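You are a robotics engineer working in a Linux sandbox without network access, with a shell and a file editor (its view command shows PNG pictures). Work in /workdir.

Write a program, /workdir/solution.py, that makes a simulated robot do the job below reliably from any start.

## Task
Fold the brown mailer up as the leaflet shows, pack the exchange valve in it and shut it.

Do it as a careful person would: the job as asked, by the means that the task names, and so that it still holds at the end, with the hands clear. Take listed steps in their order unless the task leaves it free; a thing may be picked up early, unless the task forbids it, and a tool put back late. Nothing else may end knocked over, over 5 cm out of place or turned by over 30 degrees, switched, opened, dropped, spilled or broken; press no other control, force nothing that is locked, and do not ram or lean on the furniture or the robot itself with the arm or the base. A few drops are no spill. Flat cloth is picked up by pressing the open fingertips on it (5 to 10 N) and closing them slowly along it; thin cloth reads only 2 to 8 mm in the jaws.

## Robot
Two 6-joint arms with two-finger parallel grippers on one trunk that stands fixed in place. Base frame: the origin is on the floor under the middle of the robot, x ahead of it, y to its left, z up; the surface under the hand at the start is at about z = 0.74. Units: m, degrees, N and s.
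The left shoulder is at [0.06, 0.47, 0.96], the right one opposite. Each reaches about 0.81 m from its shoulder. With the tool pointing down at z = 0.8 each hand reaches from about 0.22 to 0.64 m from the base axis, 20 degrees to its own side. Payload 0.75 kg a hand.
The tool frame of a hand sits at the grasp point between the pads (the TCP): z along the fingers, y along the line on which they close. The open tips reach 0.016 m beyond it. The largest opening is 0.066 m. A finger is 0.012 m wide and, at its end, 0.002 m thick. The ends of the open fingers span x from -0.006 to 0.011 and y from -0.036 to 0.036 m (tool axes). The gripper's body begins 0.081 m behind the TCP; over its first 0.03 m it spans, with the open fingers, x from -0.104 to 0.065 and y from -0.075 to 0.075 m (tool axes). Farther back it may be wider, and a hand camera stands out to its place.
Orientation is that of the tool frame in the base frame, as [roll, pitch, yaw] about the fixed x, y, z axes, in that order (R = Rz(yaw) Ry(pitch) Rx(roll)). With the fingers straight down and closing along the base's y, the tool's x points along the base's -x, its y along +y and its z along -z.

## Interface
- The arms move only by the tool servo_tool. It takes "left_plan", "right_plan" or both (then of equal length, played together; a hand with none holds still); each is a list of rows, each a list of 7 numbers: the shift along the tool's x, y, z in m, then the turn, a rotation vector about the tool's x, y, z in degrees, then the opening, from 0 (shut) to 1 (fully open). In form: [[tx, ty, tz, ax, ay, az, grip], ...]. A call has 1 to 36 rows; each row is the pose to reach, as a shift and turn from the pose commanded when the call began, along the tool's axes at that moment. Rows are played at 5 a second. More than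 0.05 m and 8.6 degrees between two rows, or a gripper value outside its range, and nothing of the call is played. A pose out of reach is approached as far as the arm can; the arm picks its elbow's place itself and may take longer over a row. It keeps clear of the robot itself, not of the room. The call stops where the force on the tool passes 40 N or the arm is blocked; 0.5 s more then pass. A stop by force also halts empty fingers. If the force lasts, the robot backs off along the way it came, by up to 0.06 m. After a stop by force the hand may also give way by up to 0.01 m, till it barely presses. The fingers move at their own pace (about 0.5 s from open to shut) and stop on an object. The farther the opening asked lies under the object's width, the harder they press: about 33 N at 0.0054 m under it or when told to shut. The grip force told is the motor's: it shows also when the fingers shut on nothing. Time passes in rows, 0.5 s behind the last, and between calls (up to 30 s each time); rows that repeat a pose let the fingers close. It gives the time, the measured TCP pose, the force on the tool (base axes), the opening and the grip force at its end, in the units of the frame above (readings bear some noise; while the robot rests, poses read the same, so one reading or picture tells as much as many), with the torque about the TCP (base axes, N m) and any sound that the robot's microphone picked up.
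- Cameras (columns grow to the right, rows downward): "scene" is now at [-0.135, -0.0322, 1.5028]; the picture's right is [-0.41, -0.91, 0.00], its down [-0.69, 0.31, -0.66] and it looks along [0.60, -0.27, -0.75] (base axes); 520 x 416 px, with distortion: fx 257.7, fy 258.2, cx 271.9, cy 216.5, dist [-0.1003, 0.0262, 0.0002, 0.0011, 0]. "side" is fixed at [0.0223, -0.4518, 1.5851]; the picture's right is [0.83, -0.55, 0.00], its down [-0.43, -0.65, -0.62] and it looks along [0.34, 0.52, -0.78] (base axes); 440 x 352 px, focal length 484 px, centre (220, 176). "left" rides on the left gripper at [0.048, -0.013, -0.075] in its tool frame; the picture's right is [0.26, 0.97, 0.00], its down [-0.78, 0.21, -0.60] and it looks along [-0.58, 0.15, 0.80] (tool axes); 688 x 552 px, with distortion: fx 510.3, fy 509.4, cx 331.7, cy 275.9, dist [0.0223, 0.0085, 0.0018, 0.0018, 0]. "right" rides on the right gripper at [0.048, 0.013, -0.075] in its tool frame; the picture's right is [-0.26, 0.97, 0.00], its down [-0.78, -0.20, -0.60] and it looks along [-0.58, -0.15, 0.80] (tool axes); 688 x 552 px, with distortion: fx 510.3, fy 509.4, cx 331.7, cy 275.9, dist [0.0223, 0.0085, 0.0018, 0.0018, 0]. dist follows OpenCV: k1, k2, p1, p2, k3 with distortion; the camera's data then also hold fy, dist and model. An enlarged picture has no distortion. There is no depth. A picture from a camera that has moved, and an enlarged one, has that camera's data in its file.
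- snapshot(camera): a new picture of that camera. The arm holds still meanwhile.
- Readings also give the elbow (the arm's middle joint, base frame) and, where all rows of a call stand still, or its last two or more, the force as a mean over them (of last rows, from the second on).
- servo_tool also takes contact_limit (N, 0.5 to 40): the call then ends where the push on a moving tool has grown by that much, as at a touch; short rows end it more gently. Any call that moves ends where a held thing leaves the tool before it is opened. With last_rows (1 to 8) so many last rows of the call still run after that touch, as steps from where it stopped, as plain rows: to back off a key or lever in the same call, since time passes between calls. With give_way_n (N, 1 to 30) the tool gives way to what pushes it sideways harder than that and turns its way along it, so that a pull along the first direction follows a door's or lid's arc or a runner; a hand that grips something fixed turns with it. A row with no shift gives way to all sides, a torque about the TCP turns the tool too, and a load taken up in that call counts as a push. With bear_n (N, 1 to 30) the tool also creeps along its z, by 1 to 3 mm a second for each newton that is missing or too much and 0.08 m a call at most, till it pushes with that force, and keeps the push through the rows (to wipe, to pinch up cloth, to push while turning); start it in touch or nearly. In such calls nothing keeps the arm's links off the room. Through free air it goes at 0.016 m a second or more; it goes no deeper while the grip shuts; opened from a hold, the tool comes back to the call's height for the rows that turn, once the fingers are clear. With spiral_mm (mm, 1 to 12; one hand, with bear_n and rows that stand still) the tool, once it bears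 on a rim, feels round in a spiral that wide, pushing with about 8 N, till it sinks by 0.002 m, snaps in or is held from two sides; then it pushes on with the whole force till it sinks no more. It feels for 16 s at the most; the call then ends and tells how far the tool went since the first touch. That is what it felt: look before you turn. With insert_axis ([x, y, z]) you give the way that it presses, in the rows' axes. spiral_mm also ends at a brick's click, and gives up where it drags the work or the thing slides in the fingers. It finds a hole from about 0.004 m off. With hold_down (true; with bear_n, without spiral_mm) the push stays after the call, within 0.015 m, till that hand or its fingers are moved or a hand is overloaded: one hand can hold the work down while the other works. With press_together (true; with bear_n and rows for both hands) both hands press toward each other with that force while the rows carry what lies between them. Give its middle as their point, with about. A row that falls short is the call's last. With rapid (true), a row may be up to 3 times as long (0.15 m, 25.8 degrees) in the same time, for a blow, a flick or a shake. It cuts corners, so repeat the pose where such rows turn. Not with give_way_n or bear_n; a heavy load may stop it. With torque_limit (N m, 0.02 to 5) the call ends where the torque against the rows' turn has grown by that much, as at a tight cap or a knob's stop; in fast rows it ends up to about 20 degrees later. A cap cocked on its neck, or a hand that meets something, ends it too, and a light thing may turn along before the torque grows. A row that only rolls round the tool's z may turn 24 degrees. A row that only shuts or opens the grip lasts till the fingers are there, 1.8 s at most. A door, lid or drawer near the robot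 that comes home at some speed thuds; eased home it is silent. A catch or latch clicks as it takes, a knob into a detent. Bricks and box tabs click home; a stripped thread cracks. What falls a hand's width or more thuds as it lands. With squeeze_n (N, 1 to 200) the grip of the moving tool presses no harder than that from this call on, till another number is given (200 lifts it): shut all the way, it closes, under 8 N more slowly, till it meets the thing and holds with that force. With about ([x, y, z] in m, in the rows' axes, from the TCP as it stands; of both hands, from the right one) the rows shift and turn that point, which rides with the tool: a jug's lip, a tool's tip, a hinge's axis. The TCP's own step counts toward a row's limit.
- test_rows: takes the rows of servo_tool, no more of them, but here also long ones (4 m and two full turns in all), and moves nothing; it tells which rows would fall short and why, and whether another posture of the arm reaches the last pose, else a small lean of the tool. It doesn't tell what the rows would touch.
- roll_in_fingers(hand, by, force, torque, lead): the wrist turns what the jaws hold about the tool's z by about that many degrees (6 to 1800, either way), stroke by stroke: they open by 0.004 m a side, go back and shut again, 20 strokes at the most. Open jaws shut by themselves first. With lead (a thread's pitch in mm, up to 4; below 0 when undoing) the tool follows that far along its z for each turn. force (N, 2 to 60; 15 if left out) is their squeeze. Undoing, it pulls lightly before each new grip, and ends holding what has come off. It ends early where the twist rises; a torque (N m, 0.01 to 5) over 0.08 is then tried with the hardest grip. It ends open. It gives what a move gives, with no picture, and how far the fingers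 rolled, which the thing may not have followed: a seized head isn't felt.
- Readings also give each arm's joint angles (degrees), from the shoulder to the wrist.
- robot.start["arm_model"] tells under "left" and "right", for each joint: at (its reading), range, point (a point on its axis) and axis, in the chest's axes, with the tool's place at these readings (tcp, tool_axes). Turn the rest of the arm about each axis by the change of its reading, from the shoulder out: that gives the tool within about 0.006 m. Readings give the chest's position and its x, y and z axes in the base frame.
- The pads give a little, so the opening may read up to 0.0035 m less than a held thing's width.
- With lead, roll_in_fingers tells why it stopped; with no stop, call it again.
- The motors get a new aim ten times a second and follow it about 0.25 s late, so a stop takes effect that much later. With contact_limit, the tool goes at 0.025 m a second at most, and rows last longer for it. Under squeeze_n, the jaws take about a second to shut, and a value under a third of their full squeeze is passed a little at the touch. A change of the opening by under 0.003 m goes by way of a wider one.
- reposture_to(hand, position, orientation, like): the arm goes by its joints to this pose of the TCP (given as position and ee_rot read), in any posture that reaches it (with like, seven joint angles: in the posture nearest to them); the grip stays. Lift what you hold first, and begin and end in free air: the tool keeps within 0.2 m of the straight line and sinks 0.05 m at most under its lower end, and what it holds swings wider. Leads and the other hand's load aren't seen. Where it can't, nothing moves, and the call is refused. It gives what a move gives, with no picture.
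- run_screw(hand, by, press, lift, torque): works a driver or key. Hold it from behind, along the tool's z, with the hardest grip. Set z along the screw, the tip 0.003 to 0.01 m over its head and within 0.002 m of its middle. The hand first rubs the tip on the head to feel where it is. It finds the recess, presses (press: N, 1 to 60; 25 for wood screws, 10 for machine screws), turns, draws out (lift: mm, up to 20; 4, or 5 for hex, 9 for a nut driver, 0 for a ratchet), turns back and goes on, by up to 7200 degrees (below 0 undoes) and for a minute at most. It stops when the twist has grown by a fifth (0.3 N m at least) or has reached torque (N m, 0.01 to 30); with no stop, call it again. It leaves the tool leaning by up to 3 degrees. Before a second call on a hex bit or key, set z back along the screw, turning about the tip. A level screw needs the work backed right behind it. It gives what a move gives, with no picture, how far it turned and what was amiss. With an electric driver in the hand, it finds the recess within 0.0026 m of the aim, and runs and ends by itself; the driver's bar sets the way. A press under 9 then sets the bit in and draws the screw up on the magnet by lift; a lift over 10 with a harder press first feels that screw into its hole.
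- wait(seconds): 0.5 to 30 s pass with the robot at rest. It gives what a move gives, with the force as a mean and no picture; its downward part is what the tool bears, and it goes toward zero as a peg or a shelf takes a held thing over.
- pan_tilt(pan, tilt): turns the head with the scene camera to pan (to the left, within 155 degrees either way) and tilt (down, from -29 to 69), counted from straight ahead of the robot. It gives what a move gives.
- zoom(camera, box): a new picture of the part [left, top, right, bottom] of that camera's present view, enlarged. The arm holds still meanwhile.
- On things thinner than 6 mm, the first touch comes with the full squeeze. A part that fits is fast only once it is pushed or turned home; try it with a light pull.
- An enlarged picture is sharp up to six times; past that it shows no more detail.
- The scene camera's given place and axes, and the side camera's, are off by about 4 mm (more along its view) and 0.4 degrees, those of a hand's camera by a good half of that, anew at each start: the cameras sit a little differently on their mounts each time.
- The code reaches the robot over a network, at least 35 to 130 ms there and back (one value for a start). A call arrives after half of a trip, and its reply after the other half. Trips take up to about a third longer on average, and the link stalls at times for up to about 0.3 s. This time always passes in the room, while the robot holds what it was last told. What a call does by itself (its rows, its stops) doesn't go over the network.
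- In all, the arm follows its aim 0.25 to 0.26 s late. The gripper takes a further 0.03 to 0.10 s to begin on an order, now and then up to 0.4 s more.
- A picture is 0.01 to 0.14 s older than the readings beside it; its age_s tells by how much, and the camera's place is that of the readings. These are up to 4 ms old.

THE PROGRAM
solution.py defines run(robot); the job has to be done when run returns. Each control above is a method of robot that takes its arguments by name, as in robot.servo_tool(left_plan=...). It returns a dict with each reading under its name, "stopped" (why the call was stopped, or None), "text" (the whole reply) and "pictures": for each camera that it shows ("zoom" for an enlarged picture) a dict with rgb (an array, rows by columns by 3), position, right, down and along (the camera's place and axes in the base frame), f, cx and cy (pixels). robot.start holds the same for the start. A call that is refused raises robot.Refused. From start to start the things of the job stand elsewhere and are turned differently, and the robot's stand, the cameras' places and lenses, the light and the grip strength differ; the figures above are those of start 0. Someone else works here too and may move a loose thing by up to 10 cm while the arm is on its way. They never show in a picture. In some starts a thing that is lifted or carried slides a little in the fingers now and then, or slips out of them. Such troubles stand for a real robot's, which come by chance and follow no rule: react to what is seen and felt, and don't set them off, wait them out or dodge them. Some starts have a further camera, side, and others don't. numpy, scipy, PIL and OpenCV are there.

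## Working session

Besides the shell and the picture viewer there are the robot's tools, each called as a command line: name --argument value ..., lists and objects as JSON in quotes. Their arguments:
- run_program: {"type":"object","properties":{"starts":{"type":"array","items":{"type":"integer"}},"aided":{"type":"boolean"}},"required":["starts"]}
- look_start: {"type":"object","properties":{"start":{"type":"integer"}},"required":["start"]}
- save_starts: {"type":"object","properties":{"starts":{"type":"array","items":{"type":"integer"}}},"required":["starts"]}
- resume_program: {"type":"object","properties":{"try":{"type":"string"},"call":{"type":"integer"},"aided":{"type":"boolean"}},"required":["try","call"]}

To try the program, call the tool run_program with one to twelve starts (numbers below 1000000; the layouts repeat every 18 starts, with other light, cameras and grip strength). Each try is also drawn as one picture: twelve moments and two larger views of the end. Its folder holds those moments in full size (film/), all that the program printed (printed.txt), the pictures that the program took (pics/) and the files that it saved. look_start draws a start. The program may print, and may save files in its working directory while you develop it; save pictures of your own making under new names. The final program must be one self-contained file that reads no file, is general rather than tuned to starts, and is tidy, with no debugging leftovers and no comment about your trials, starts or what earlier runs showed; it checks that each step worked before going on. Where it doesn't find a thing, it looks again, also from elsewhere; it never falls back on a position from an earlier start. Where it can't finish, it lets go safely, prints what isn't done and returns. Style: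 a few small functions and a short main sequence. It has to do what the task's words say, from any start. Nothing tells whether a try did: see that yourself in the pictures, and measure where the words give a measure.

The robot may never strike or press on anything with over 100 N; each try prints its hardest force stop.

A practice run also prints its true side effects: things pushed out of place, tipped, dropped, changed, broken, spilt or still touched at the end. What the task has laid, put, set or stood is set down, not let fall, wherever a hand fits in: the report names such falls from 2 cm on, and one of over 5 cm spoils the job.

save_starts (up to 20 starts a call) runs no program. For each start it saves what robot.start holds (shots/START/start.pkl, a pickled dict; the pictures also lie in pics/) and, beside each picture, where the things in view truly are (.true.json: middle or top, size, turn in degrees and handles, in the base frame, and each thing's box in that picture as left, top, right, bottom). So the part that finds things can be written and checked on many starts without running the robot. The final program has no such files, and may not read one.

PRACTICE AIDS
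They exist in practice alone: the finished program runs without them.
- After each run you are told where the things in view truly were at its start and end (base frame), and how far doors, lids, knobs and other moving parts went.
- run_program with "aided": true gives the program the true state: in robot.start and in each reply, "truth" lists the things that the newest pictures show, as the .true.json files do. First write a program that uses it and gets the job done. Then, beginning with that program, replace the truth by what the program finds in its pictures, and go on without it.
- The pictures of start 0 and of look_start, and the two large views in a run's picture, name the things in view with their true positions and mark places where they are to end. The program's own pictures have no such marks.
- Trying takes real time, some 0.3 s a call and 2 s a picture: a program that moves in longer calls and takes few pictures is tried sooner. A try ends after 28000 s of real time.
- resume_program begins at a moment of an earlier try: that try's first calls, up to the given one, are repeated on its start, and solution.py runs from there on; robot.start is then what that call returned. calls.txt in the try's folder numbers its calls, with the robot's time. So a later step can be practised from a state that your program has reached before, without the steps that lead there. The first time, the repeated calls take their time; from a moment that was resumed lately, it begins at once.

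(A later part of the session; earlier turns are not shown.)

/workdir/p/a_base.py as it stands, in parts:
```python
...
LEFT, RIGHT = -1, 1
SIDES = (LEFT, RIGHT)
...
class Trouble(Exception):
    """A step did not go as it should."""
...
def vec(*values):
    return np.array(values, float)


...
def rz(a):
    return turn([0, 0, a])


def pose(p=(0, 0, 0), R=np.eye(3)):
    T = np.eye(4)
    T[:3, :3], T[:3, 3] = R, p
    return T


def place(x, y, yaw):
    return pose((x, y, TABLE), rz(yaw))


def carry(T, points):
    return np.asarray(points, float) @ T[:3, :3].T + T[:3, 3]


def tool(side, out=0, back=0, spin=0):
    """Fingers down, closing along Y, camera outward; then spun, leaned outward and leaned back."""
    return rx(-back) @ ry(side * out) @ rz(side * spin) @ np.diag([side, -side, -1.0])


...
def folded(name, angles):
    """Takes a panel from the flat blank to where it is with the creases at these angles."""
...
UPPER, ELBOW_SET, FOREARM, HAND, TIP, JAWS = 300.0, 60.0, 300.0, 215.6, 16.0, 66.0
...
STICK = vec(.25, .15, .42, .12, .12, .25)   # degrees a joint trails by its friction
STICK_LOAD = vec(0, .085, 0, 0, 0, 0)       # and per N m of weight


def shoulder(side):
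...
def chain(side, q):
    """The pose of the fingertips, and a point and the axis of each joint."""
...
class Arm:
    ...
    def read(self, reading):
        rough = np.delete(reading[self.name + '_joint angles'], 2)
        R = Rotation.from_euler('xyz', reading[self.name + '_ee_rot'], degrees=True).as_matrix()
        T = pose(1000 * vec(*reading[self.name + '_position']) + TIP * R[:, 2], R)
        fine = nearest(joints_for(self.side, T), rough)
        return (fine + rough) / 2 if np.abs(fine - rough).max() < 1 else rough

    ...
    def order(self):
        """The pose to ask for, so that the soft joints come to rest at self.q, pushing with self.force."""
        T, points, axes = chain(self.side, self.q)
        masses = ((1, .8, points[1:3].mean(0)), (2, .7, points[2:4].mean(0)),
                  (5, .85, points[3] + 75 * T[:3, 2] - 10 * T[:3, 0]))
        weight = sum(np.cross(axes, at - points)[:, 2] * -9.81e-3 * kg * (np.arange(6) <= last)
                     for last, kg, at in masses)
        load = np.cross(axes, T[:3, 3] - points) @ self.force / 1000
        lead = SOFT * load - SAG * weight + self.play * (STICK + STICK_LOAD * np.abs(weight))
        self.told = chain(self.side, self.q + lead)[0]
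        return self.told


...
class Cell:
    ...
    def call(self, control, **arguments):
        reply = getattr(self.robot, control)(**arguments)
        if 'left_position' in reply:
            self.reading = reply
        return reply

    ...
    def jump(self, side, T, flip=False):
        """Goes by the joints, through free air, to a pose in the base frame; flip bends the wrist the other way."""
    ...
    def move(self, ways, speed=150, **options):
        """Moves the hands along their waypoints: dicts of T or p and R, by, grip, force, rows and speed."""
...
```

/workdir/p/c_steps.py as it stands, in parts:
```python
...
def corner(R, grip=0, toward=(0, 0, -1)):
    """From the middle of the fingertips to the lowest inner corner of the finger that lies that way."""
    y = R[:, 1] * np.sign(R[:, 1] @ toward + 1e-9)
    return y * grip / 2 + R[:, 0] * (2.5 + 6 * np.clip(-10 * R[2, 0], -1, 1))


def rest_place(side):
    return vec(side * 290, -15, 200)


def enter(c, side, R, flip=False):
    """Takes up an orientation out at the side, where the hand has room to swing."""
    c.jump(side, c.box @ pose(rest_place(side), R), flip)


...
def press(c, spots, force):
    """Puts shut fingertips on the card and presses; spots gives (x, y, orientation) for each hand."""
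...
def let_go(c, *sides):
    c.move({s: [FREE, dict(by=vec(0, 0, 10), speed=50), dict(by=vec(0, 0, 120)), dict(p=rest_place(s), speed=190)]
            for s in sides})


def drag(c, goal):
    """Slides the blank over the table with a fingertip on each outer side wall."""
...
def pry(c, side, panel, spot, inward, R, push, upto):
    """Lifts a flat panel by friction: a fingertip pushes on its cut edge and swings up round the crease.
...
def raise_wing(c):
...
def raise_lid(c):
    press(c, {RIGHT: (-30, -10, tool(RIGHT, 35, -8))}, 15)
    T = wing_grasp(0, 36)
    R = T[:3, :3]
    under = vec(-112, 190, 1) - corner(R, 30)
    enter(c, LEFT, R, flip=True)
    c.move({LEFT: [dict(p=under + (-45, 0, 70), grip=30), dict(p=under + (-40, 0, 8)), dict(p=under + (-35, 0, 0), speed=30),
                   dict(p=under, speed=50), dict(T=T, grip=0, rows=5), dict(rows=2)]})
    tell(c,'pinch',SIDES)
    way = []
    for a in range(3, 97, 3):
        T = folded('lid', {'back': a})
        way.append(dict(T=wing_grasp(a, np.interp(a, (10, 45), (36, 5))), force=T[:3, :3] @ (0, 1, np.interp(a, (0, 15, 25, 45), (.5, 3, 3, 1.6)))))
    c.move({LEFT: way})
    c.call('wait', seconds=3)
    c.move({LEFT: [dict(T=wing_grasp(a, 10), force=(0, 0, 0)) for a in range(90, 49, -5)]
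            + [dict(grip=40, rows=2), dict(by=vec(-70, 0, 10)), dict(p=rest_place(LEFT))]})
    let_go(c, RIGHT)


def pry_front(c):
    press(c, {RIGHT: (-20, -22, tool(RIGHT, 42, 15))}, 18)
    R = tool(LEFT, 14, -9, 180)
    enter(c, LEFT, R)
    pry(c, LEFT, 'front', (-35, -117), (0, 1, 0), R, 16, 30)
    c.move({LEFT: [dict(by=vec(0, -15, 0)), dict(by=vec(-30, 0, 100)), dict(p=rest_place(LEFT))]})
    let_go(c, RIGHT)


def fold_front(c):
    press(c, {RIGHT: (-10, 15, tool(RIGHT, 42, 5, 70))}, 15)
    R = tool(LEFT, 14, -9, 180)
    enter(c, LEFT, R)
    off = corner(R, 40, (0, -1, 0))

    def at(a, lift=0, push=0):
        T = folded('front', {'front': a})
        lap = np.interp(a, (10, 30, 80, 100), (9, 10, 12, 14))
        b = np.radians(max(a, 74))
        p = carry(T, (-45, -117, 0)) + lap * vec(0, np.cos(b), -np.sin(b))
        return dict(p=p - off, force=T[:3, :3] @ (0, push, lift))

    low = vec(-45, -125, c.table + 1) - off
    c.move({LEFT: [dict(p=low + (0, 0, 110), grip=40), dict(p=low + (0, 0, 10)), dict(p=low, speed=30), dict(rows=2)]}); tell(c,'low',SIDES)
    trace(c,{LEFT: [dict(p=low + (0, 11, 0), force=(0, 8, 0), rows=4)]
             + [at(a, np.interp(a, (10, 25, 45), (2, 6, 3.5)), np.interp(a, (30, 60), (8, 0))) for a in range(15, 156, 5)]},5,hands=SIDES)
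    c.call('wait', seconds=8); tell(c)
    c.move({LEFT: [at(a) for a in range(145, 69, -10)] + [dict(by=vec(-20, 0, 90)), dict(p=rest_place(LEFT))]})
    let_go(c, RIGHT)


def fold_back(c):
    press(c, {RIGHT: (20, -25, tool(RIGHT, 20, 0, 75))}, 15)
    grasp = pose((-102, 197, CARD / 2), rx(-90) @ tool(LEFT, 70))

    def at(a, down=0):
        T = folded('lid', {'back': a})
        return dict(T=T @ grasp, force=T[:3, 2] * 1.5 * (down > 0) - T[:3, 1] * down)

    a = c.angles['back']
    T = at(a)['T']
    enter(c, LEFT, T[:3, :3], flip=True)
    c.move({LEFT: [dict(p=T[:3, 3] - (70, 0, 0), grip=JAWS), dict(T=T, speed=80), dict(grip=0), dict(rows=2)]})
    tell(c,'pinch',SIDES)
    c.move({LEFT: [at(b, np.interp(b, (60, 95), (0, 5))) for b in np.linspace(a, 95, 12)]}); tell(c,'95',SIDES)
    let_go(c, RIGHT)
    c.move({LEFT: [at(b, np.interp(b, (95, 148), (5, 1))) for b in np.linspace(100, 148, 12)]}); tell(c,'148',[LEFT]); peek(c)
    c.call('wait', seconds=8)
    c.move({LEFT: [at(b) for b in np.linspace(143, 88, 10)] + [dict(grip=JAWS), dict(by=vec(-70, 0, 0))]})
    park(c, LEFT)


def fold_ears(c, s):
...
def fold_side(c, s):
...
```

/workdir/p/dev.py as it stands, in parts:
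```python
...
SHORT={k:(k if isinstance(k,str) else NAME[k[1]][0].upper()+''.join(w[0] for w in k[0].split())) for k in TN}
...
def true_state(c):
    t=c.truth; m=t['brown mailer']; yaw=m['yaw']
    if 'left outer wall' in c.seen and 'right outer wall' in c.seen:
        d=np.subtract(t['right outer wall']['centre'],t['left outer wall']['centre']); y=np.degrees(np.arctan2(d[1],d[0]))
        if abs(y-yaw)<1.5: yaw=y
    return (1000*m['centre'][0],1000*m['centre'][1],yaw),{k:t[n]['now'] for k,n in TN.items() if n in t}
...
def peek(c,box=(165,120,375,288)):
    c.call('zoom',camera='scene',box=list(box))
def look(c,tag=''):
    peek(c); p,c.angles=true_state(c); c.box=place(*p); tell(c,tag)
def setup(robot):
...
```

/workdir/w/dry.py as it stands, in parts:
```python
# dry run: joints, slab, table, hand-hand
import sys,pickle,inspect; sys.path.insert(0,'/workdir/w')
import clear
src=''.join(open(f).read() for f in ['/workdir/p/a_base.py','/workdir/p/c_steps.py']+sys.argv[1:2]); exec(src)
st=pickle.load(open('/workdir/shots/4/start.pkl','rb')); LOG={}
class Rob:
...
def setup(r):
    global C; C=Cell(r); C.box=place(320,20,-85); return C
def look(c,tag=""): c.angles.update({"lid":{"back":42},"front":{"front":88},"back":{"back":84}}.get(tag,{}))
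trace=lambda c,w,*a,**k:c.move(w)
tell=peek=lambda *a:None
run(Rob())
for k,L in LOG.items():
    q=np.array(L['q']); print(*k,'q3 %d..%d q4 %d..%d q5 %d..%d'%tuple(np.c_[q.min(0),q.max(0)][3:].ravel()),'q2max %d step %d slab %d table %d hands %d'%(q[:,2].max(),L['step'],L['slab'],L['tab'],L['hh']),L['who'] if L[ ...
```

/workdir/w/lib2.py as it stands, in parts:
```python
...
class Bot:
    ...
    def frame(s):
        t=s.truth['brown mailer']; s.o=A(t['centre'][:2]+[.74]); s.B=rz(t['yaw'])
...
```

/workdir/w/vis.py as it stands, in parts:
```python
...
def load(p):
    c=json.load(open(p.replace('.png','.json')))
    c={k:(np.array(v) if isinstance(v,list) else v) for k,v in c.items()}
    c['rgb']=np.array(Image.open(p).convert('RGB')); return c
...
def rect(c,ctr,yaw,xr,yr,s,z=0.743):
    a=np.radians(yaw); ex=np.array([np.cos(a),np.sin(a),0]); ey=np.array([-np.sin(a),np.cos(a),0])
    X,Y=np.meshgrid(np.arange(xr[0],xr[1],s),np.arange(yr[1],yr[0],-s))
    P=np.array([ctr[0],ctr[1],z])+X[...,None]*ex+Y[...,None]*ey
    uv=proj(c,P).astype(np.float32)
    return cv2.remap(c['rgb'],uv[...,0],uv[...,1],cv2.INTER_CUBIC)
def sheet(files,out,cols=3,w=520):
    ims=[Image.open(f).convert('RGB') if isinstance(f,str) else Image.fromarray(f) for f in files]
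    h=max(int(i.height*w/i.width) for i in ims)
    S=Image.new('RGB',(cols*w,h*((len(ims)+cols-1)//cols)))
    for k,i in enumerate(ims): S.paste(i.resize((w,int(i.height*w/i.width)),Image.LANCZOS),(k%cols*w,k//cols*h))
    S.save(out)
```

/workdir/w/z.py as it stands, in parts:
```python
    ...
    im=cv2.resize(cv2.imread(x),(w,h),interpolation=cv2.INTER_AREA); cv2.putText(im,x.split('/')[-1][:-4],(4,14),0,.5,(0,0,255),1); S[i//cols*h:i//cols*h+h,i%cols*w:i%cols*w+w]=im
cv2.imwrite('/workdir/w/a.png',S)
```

resume_program --try "028_start4" --call 39 --aided true

```text
start 4: the program crashed; ended at 240 s after 51 calls; force stops 1, the hardest at 51 N; side effects: mailer right side is still touched; picture: runs/030_start4/film.png
truly, at the start (base frame, m): brown mailer middle [0.32, 0.021, 0.741], turned -83.0 degrees; exchange valve middle [0.491, -0.175, 0.763], turned 6.0 degrees; brown mailer inside top [0.324, 0.021, 0.743], turned -83.0 degrees; brown mailer right wall top middle [0.339, -0.138, 0.741], turned to 0.0 degrees (shut 90.0, open 0.0); brown mailer right inner wall middle [0.342, -0.17, 0.741], turned to 0.0 degrees (shut 90.0, open 0.0); brown mailer right outer wall middle [0.335, -0.106, 0.741], turned to -0.0 degrees (shut 90.0, open 0.0); brown mailer right front ear middle [0.248, -0.109, 0.741], turned to -0.0 degrees (shut 90.0, open 0.0); brown mailer left outer wall middle [0.306, 0.148, 0.741], turned to -0.0 degrees (shut 90.0, open 0.0); brown mailer left back ear middle [0.393, 0.151, 0.741], turned to 0.0 degrees (shut 90.0, open 0.0); brown mailer left wall top middle [0.302, 0.18, 0.741], turned to 0.0 degrees (shut 90.0, open 0.0); brown mailer right back ear middle [0.42, -0.09, 0.741], turned to 0.0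 degrees (shut 90.0, open 0.0); brown mailer left inner wall middle [0.299, 0.211, 0.741], turned to 0.0 degrees (shut 90.0, open 0.0); brown mailer left front ear middle [0.221, 0.131, 0.741], turned to -0.0 degrees (shut 90.0, open 0.0); brown mailer back wall middle [0.408, 0.031, 0.741], turned to -0.0 degrees (shut 90.0, open 0.0); brown mailer front wall middle [0.233, 0.011, 0.741], turned to 0.0 degrees (shut 90.0, open 0.0); brown mailer left lid wing middle [0.483, 0.148, 0.741], turned to 0.0 degrees (shut 90.0, open 0.0)
truly, at the end (base frame, m): brown mailer middle [0.399, 0.064, 0.741], turned -94.0 degrees; exchange valve middle [0.504, -0.176, 0.763], turned 1.0 degrees; brown mailer inside top [0.403, 0.064, 0.743], turned -94.0 degrees; brown mailer right outer wall middle [0.39, -0.063, 0.741], turned to -0.0 degrees (shut 90.0, open 0.0); brown mailer right wall top middle [0.388, -0.095, 0.742], turned to 0.6 degrees (shut 90.0, open 0.0); brown mailer left front ear middle [0.321, 0.191, 0.742], turned to 0.4 degrees (shut 90.0, open 0.0); brown mailer right inner wall middle [0.386, -0.127, 0.742], turned to 0.1 degrees (shut 90.0, open 0.0); brown mailer right back ear middle [0.47, -0.062, 0.76], turned to 0.0 degrees (shut 90.0, open 0.0); brown mailer right front ear middle [0.304, -0.051, 0.742], turned to 1.3 degrees (shut 90.0, open 0.0); brown mailer left wall top middle [0.41, 0.224, 0.742], turned to 0.3 degrees (shut 90.0, open 0.0); brown mailer left outer wall middle [0.408, 0.191, 0.742], turned to 0.2 degrees (shut 90.0, open 0.0); brown mailer left inner wall middle [0.413, 0.255, 0.742], turned to -0.0 degrees (shut 90.0, open 0.0); brown mailer back wall middle [0.48, 0.058, 0.761], turned to 41.5 degrees (shut 90.0, open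 0.0); brown mailer front wall middle [0.312, 0.07, 0.742], turned to 0.0 degrees (shut 90.0, open 0.0); brown mailer right lid wing middle [0.538, -0.054, 0.819], turned to 0.1 degrees (shut 90.0, open 0.0); brown mailer left back ear middle [0.469, 0.159, 0.779], turned to 78.6 degrees (shut 90.0, open 0.0)
truly, parts that move: brown mailer right wall top turns from 90 (shut) to 0 (open) degrees: 0 at the start, 0 to 0.7 on the way, 0.6 at the end; brown mailer right inner wall turns from 90 (shut) to 0 (open) degrees: 0 at the start, 0 to 0.2 on the way, 0.1 at the end; brown mailer right outer wall turns from 90 (shut) to 0 (open) degrees: -0 at the start, -0.1 to 0.4 on the way, -0 at the end; brown mailer right front ear turns from 90 (shut) to 0 (open) degrees: -0 at the start, -0 to 1.4 on the way, 1.3 at the end; brown mailer left outer wall turns from 90 (shut) to 0 (open) degrees: -0 at the start, -0 to 0.4 on the way, 0.2 at the end; brown mailer left back ear turns from 90 (shut) to 0 (open) degrees: 0 at the start, 0 to 134.9 on the way, 78.6 at the end; brown mailer left wall top turns from 90 (shut) to 0 (open) degrees: 0 at the start, 0 to 0.5 on the way, 0.3 at the end; brown mailer right back ear turns from 90 (shut) to 0 (open) degrees: 0 at the start, 0 to 0 on the way, 0 at the end
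=13 |l err[-2, 12, 3] F[0, -1, -2] w40.2 |r err[0, 0, -1] F[5, -3, 17] w0.0
62 r15 box [397.0, 61.0, -93.6] back=41 Lw=13 |l err[-1, 6, 3] F[-2, -3, 0] w40.2 |r err[0, 0, -2] F[5, -3, 18] w0.0
63 r20 box [397.0, 62.0, -93.6] back=41 Lw=13 |l err[-2, 5, 1] F[-2, -3, 2] w40.2 |r err[0, 0, -2] F[5, -3, 17] w0.0
64 r25 box [397.0, 62.0, -93.6] back=41 Lw=13 |l err[-3, 4, 0] F[-2, -3, 1] w40.2 |r err[0, 0, -1] F[5, -1, 17] w0.0
65 r30 box [397.0, 62.0, -93.6] back=41 Lw=13 |l err[-3, 1, -2] F[-2, -4, 1] w40.2 |r err[0, 0, -1] F[5, -2, 17] w0.0
66 r35 box [397.0, 62.0, -93.6] back=41 Lw=13 |l err[-3, 0, -3] F[-2, -2, 2] w40.2 |r err[0, 0, -1] F[5, -3, 18] w0.0
67  box [397.0, 62.0, -93.6] back=41 Lw=13
70 front box [397.0, 62.0, -93.6] back~41 Lw=13
   [left hand out of reach, approached as far as the arm can: row 8 (row 8: joint 2 at its end (1 is at the shoulder); short by 0.017 m and 1.0 degrees)]
74 pinch box [398.0, 63.0, -93.6] back=41 Lw=13 |l err[-80, -14, 9] F[0, -7, 2] w66.0 |r err[0, -1, -1] F[0, 1, 17] w0.0
75 95 box [398.0, 63.0, -93.6] back=41 Lw=13 |l err[-77, -17, -4] F[0, 4, -2] w0.0 |r err[0, -1, -1] F[0, 1, 17] w0.0
77 148 box [398.0, 63.0, -93.8] back=41 Lw=13 |l err[-77, -11, 1] F[0, 1, 1] w0.0
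82 back box [398.0, 63.0, -93.8] back~41 Lw=13
86 back box [399.0, 64.0, -94.1] back=44 Lbe=134 Lw=13 |l err[-3, 0, -2] F[-3, -3, 2] w0.1
Traceback (most recent call last):
  File "solution.py", line 568, in run
    for s in SIDES: fold_ears(c,s); look(c,'ears')
                    ~~~~~~~~~^^^^^
  File "solution.py", line 530, in fold_ears
    c.move({s: [dict(p=first + (s * 60, 0, 70 if wall == 'back' else 110), grip=0), dict(p=first + (s * 25, 0, 15)),
    ~~~~~~^^^^^^^^^^^^^^^^^^^^^^^^^^^^^^^^^^^^^^^^^^^^^^^^^^^^^^^^^^^^^^^^^^^^^^^^^^^^^^^^^^^^^^^^^^^^^^^^^^^^^^^^^^
  File "solution.py", line 287, in move
    raise Trouble(f'a move was stopped ({stopped})')
<run_path>.Trouble: a move was stopped (stopped in row 18 (left hand): the force on the tool passed its limit at 51 N (the readings are from after the stop); the commanded pose is now the measured one)
```

```bash
cd /workdir && head -8 runs/030_start4/printed.txt; python - <<'E'
import pickle
st=pickle.load(open('shots/4/start.pkl','rb'))
m=st['arm_model']['left']; print({k:(v if k!='joints' else [(j['range']) for j in v]) for k,v in m.items()} if isinstance(m,dict) else m)
S=pickle.load(open('runs/030_start4/states.pkl','rb'))
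for n in range(48,60): r=S[n,'r']; print(n,r.get('left_joint angles'),r.get('left_force'),r.get('left_position'))
print(S[74,'r']['left_joint angles'],S[73,'r']['left_joint angles'])
E
```

```text
45  box [393.0, 60.0, -92.5] back~41 Lw=13
50 push 1.9 box [393.0, 61.0, -92.7] back=41 Lw=13 |l err[-1, 1, 0] F[-5, -15, 10] w42.3 |r err[-1, -1, -1] F[1, 6, 19] w0.0
51 pried box [394.0, 60.0, -92.7] back=41 Lw=13 |l err[-7, 29, 7] F[1, 0, -2] w40.2 |r err[-1, -1, -1] F[4, 4, 20] w0.0
55 pried box [394.0, 61.0, -92.9] back~41 Lw=13
59 low box [394.0, 61.0, -92.9] back=41 Lw=13 |l err[-1, -1, -1] F[0, -1, 2] w40.2 |r err[-1, -1, -1] F[5, -3, 18] w0.0
60 r5 box [397.0, 61.0, -93.6] back=41 Lw=13 |l err[-3, 16, 6] F[-1, 0, -2] w40.2 |r err[0, 0, -1] F[5, -1, 17] w0.0
61 r10 box [397.0, 61.0, -93.6] back=41 Lw=13 |l err[-2, 12, 3] F[0, -1, -2] w40.2 |r err[0, 0, -1] F[5, -3, 17] w0.0
62 r15 box [397.0, 61.0, -93.6] back=41 Lw=13 |l err[-1, 6, 3] F[-2, -3, 0] w40.2 |r err[0, 0, -2] F[5, -3, 18] w0.0
{'at': [51.84, 16.48, 0.0, 72.95, 0.07, 91.91, 51.48], 'range': [[-175.0, 175.0], [-104.0, 70.0], [0.0, 0.0], [2.0, 178.0], [-175.0, 175.0], [-105.0, 126.0], [-175.0, 175.0]], 'point': [[0.06, 0.47, -0.0481], [0.06, 0.47, 0.0], [0.06, 0.47, 0.0], [0.1479, 0.3582, 0.2708], [0.2714, 0.2009, 0.2727], [0.3332, 0.1223, 0.2737], [0.3316, 0.1241, 0.169]], 'axis': [[0.0, 0.0, -1.0], [0.7863, 0.6178, 0.0], [0.0, 0.0, 0.0], [0.7863, 0.6178, 0.0], [-0.6178, 0.7863, -0.0099], [0.7863, 0.6178, -0.0012], [0.0154, -0.0177, 0.9997]], 'slides': [False, False, False, False, False, False, False], 'tcp': [0.3302, 0.1258, 0.074], 'tool_axes': [[-0.9999, 0.0055, 0.0147], [0.0057, 0.9998, 0.0176], [-0.0146, 0.0177, -0.9997]]}
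48 [9.1, -3.2, 0.0, 116.2, 21.4, 60.8, 91.0] [3.5, -0.2, 0.9] [0.3911, 0.3526, 0.9585]
49 [54.3, 29.4, 0.0, 113.7, 10.1, 24.1, 139.8] [-2.8, 3.8, 14.6] [0.2965, 0.1172, 0.7584]
50 [53.0, 29.9, 0.0, 112.5, 10.6, 24.9, 138.5] [-14.3, 5.9, 10.4] [0.3056, 0.1177, 0.7588]
51 [49.5, 26.0, 0.0, 110.8, 8.9, 27.3, 138.8] [0.3, -0.9, -2.4] [0.3391, 0.1219, 0.7934]
52 [51.8, 25.9, 0.0, 110.9, 10.5, 29.6, 138.3] [0.6, -0.6, -1.1] [0.3166, 0.1146, 0.7921]
53 [9.5, -3.1, 0.0, 116.2, 21.0, 60.6, 92.4] [-2.8, 0.0, -1.3] [0.3906, 0.3515, 0.9574]
54 [9.5, -3.1, 0.0, 116.0, 21.1, 60.8, 92.2] [-1.5, -0.6, -1.6] [0.391, 0.3512, 0.9585]
55 None None None
56 [9.5, -3.1, 0.0, 115.9, 21.1, 60.8, 92.2] [-1.2, -0.7, -1.1] [0.3913, 0.3513, 0.9587]
57 [9.4, -3.1, 0.0, 115.8, 21.1, 60.8, 92.1] [-1.2, -0.4, -0.9] [0.3918, 0.3512, 0.9592]
58 [8.9, -2.5, 0.0, 115.4, 21.3, 61.3, 91.1] [-2.4, -0.6, 0.3] [0.3938, 0.3538, 0.958]
59 [53.0, 28.2, 0.0, 116.0, 11.3, 23.2, 137.5] [-0.5, 0.3, 2.0] [0.2968, 0.1298, 0.7586]
[1.5, 70.5, 0.0, 41.6, -102.3, -95.4, 116.1] [-13.3, 31.1, 0.0, 100.4, -114.2, -98.9, 93.4]
```

```bash
cd /workdir && python - <<'E'
import json,glob
for n in range(18):
    T={}
    for f in glob.glob(f'shots/{n}/pics/*.true.json'):
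        d=json.load(open(f)); d=d if isinstance(d,list) else d.get('things',d)
        for t in d: T[t['name']]=t
    if n==0: print(T['exchange valve']); print([k for k in T if 'mailer' not in k])
    print(n,' '.join('%s(%d,%d,%d)'%(k[:14],1000*t['centre'][0],1000*t['centre'][1],t.get('yaw',0)) for k,t in T.items() if k=='brown mailer' or 'mailer' not in k))
E
cat w/vis.py
```

```text
{'name': 'exchange valve', 'centre': [0.435, -0.263, 0.763], 'size': [0.132, 0.05, 0.046], 'yaw': -63.0, 'tilt': 0, 'foot_top_z': [0.74, 0.786]}
['exchange valve']
0 brown mailer(287,-5,-66) exchange valve(435,-263,-63)
1 brown mailer(265,113,-101) exchange valve(387,-107,-39)
2 brown mailer(373,84,-58) exchange valve(346,-184,104)
3 brown mailer(300,86,-120) exchange valve(300,-204,-70)
4 brown mailer(320,21,-83) exchange valve(491,-175,6)
5 brown mailer(290,57,-82) exchange valve(504,-209,159)
6 brown mailer(335,174,-121) exchange valve(417,-123,-163)
7 brown mailer(283,228,-122) exchange valve(423,-93,27)
8 brown mailer(372,148,-87) exchange valve(345,-143,45)
9 brown mailer(331,122,-91) exchange valve(255,-172,132)
10 brown mailer(323,-24,-101) exchange valve(445,-252,21)
11 brown mailer(262,213,-87) exchange valve(441,-130,-17)
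12 brown mailer(252,181,-104) exchange valve(503,-156,-174) armature needl(515,-783,-90) valve parts bl(515,-805,-90) valve body(405,-857,-90) leaflet(711,164,-91)
13 brown mailer(303,164,-111) exchange valve(426,-125,-109)
14 brown mailer(300,-49,-99) exchange valve(498,-265,-148)
15 brown mailer(295,89,-109) exchange valve(386,-307,80)
16 brown mailer(396,105,-59) exchange valve(577,-202,105) valve body(505,-957,-90) armature needl(615,-883,-90)
17 brown mailer(281,25,-84) exchange valve(452,-280,-82)
import json,numpy as np,cv2,glob
from PIL import Image
def load(p):
    c=json.load(open(p.replace('.png','.json')))
    c={k:(np.array(v) if isinstance(v,list) else v) for k,v in c.items()}
    c['rgb']=np.array(Image.open(p).convert('RGB')); return c
def proj(c,P):
    d=np.asarray(P,float)-c['position']
    z=d@c['along']; x=d@c['right']/z; y=d@c['down']/z
    if 'dist' in c:
        k1,k2,p1,p2,k3=c['dist']; r=x*x+y*y; g=1+k1*r+k2*r*r
        x,y=x*g+2*p1*x*y+p2*(r+2*x*x), y*g+p1*(r+2*y*y)+2*p2*x*y
    return np.stack([c['cx']+c['f']*x,c['cy']+c.get('fy',c['f'])*y],-1)
def ray(c,uv):
    uv=np.asarray(uv,float)
    x=(uv[...,0]-c['cx'])/c['f']; y=(uv[...,1]-c['cy'])/c.get('fy',c['f'])
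    if 'dist' in c:
        q=cv2.undistortPoints(np.stack([x,y],-1).reshape(-1,1,2),np.eye(3),c['dist']).reshape(uv.shape); x,y=q[...,0],q[...,1]
    return x[...,None]*c['right']+y[...,None]*c['down']+c['along']
def hit(c,uv,z):
    d=ray(c,uv); return c['position']+d*((z-c['position'][2])/d[...,2])[...,None]
def rect(c,ctr,yaw,xr,yr,s,z=0.743):
    a=np.radians(yaw); ex=np.array([np.cos(a),np.sin(a),0]); ey=np.array([-np.sin(a),np.cos(a),0])
    X,Y=np.meshgrid(np.arange(xr[0],xr[1],s),np.arange(yr[1],yr[0],-s))
    P=np.array([ctr[0],ctr[1],z])+X[...,None]*ex+Y[...,None]*ey
    uv=proj(c,P).astype(np.float32)
    return cv2.remap(c['rgb'],uv[...,0],uv[...,1],cv2.INTER_CUBIC)
def sheet(files,out,cols=3,w=520):
    ims=[Image.open(f).convert('RGB') if isinstance(f,str) else Image.fromarray(f) for f in files]
    h=max(int(i.height*w/i.width) for i in ims)
    S=Image.new('RGB',(cols*w,h*((len(ims)+cols-1)//cols)))
    for k,i in enumerate(ims): S.paste(i.resize((w,int(i.height*w/i.width)),Image.LANCZOS),(k%cols*w,k//cols*h))
    S.save(out)
```

```bash
cd /workdir && cat > w/top.py <<'E'
import sys; sys.path.insert(0,'/workdir/w')
from vis import *
T=[]
for n in range(18):
    c=load(f'/workdir/shots/{n}/pics/000_scene.png')
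    im=np.ascontiguousarray(rect(c,(0,0),-90,(-.55,.6),(.1,.85),.0036,z=.74))
    P=lambda x,y:(int((-y+.55)/.0036),int((.85-x)/.0036))
    cv2.rectangle(im,P(.30,.222),P(.54,-.222),(255,0,0),1); cv2.rectangle(im,P(.535,-.17),P(.585,-.30),(0,255,0),1)
    cv2.line(im,P(.2,-.4),P(.7,-.4),(0,255,255),1)
    cv2.putText(im,str(n),(3,15),0,.5,(255,255,0),1); T.append(im)
sheet(T,'/workdir/w/a.png',4,320)
E
python w/top.py
```

```text
(no output)
```

View /workdir/w/a.png

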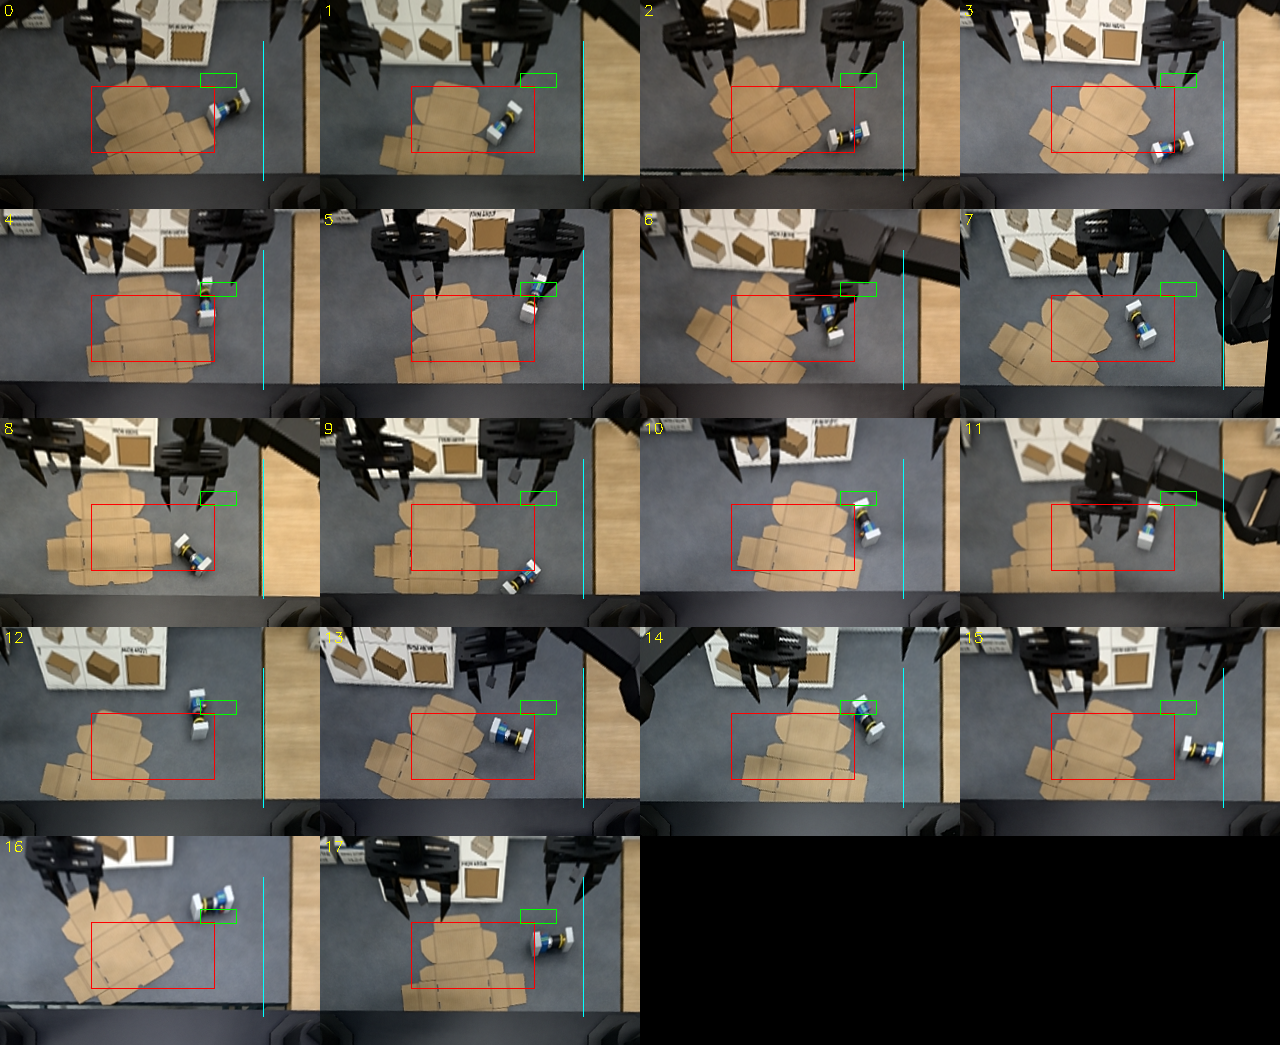

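```bash
cd /workdir && python - <<'E'
s=open('p/a_base.py').read()
s=s.replace("STICK_LOAD = vec(0, .085, 0, 0, 0, 0)       # and per N m of weight\n","""STICK_LOAD = vec(0, .085, 0, 0, 0, 0)       # and per N m of weight
LOWEST, HIGHEST = vec(-175, -104, 2, -175, -105, -175), vec(175, 70, 178, 175, 126, 175)
""")
s=s.replace("""        self.told = chain(self.side, self.q + lead)[0]
""","""        if np.any(self.q + lead < LOWEST) or np.any(self.q + lead > HIGHEST):
            raise Trouble(f'a joint of the {self.name} arm would reach its end')
        self.told = chain(self.side, self.q + lead)[0]
""")
open('p/a_base.py','w').write(s)
s=open('p/c_steps.py').read()
a=s.index('def pry_front'); b=s.index('def fold_back')
s=s[:a]+'''def pry_front(c):
    press(c, {RIGHT: (-25, -20, tool(RIGHT, 38, 10))}, 18)
    R = tool(LEFT, 0, -27, 180)
    enter(c, LEFT, R)
    pry(c, LEFT, 'front', (-30, -117), (0, 1, 0), R, 16, 36)
    c.move({LEFT: [dict(by=vec(0, -8, 0)), dict(by=vec(-30, 0, 100)), dict(p=rest_place(LEFT))]})
    let_go(c, RIGHT)


def fold_front(c):
    press(c, {RIGHT: (-15, 18, tool(RIGHT, 35, 10, 60))}, 15)
    R = tool(LEFT, 0, -27, 180)
    enter(c, LEFT, R)

    def at(a, lift=0, push=0):
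        T = folded('front', {'front': a})
        b, grip = np.radians(max(a, 57)), np.interp(a, (60, 100), (40, 25))
        p = carry(T, (-40, -117, 0)) + np.interp(a, (10, 80), (9, 13)) * vec(0, np.cos(b), -np.sin(b))
        return dict(p=p - corner(R, grip, (0, -1, 0)), grip=grip, force=T[:3, :3] @ (0, push, lift))

    low = vec(-40, -122, c.table + 1) - corner(R, 40, (0, -1, 0))
    c.move({LEFT: [dict(p=low + (0, 0, 110), grip=40), dict(p=low + (0, 0, 10)), dict(p=low, speed=30), dict(rows=2)]}); tell(c,'low',SIDES)
    trace(c,{LEFT: [dict(p=low + (0, 12, 0), force=(0, 4, 0), rows=4)]
             + [at(a, np.interp(a, (10, 25, 45), (2, 6, 3.5)), np.interp(a, (30, 60), (4, 0))) for a in range(20, 156, 5)]},7)
    c.call('wait', seconds=8); tell(c)
    c.move({LEFT: [at(a) for a in range(145, 69, -10)] + [dict(by=vec(-20, 0, 90)), dict(p=rest_place(LEFT))]})
    let_go(c, RIGHT)


'''+s[b:]
s=s.replace("for a in range(3, 97, 3):","for a in range(3, 115, 3):").replace("range(90, 49, -5)","range(105, 59, -5)")
s=s.replace("tool(RIGHT, 35, -8))}, 15)\n    T = wing_grasp","tool(RIGHT, 35, -12))}, 15)\n    T = wing_grasp").replace("press(c, {RIGHT: (-30, -10,","press(c, {RIGHT: (-30, -35,")
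s+='''

def over_valve(where, height):
    """The right hand's pose for gripping the valve's middle; where is the valve's pose in the box frame."""
    yaw = (np.degrees(np.arctan2(where[1, 0], where[0, 0])) + 90) % 180 - 90
    return pose((where[0, 3], where[1, 3], height), rz(yaw) @ tool(RIGHT))


def set_valve_aside(c):
    here, there = np.linalg.inv(c.box) @ c.valve, np.linalg.inv(c.box) @ place(580, -275, -90)
    c.jump(RIGHT, c.box @ over_valve(here, 130))
    c.move({RIGHT: [dict(grip=JAWS), dict(T=over_valve(here, 12), speed=100), dict(rows=2), dict(grip=0), dict(rows=3)]}); tell(c,'grip',[RIGHT])
    c.move({RIGHT: [dict(T=over_valve(here, 28), force=(0, 0, 3), speed=50), dict(T=over_valve(there, 28)),
                    dict(T=over_valve(there, 12), force=(0, 0, 0), speed=30), dict(rows=2)]}); tell(c,'set',[RIGHT])
    c.move({RIGHT: [dict(grip=JAWS, rows=4), dict(by=vec(0, 0, 130))]})
    c.jump(RIGHT, c.box @ pose(rest_place(RIGHT), tool(RIGHT, 25)))
'''
open('p/c_steps.py','w').write(s)
s=open('p/dev.py').read()
s=s.replace("""def look(c,tag=''):
    peek(c); p,c.angles=true_state(c); c.box=place(*p); tell(c,tag)""","""def look(c,tag='',**need):
    peek(c); p,c.angles=true_state(c); c.box=place(*p); tell(c,tag)
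    v=c.truth['exchange valve']; c.valve=place(1000*v['centre'][0],1000*v['centre'][1],v['yaw'])
    for k,a in c.angles.items():
        if a<need.get(SHORT[k],-99): raise SystemExit('failed '+SHORT[k])""")
open('p/dev.py','w').write(s)
s=open('w/dry.py').read()
s=s.replace("def look(c,tag=\"\"):","def look(c,tag='',**k):").replace('"back":42','"back":56').replace("C.box=place(320,20,-85);","C.box=place(320,20,-85); C.valve=place(491,-175,6);")
s=s.replace("print(*k,'q3","print(*k,'q1max %d'%q[:,1].max(),'q3").replace("run(Rob())","try: run(Rob())\nexcept Trouble as e: print('TROUBLE',e)")
open('w/dry.py','w').write(s)
E
cat > p/e4.py <<'E'
def run(robot):
    c=setup(robot)
    set_valve_aside(c); look(c,'aside')
    drag(c,place(310,0,-90)); look(c,'dragged')
    raise_wing(c); look(c,'wing',Lw=8)
    raise_lid(c); look(c,'lid',back=40)
    drag(c,place(425,0,-90)); look(c,'dragged')
    pry_front(c); look(c,'pried',front=5)
    fold_front(c); look(c,'front',front=70)
    fold_back(c); look(c,'back',back=70)
    for s in SIDES: fold_ears(c,s); look(c,'ears')
    for s in SIDES: fold_side(c,s); look(c,'side')
E
python w/dry.py p/e4.py
```

```text
TROUBLE a joint of the left arm would reach its end
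set_valve_aside 1 N q1max 54 q3 0..27 q4 60..84 q5 -86..28 q2max 121 step 7 slab 158 table 99 hands 219 
drag -1 N q1max 39 q3 26..56 q4 19..63 q5 -92..-59 q2max 135 step 10 slab 52 table 68 hands 105 
drag 1 N q1max 39 q3 26..51 q4 22..63 q5 -90..-62 q2max 130 step 8 slab 59 table 68 hands 105 
raise_wing 1 N q1max 54 q3 25..45 q4 26..44 q5 -106..-67 q2max 142 step 12 slab 146 table 46 hands 57 
raise_wing -1 F q1max 47 q3 -140..-131 q4 -58..-43 q5 -7..5 q2max 134 step 7 slab 148 table 42 hands 57 
raise_lid 1 N q1max 38 q3 13..67 q4 5..47 q5 -104..-39 q2max 141 step 21 slab 6 table 48 hands 207 
raise_lid -1 F q1max 58 q3 -124..-45 q4 -78..-55 q5 -15..159 q2max 146 step 7 slab 53 table 3 hands 76 
pry_front 1 N q1max 54 q3 40..49 q4 44..72 q5 -95..-61 q2max 106 step 7 slab 165 table 49 hands 185 
pry_front -1 N q1max 29 q3 -31..-22 q4 43..56 q5 139..175 q2max 119 step 6 slab 79 table 165 hands 46 
```

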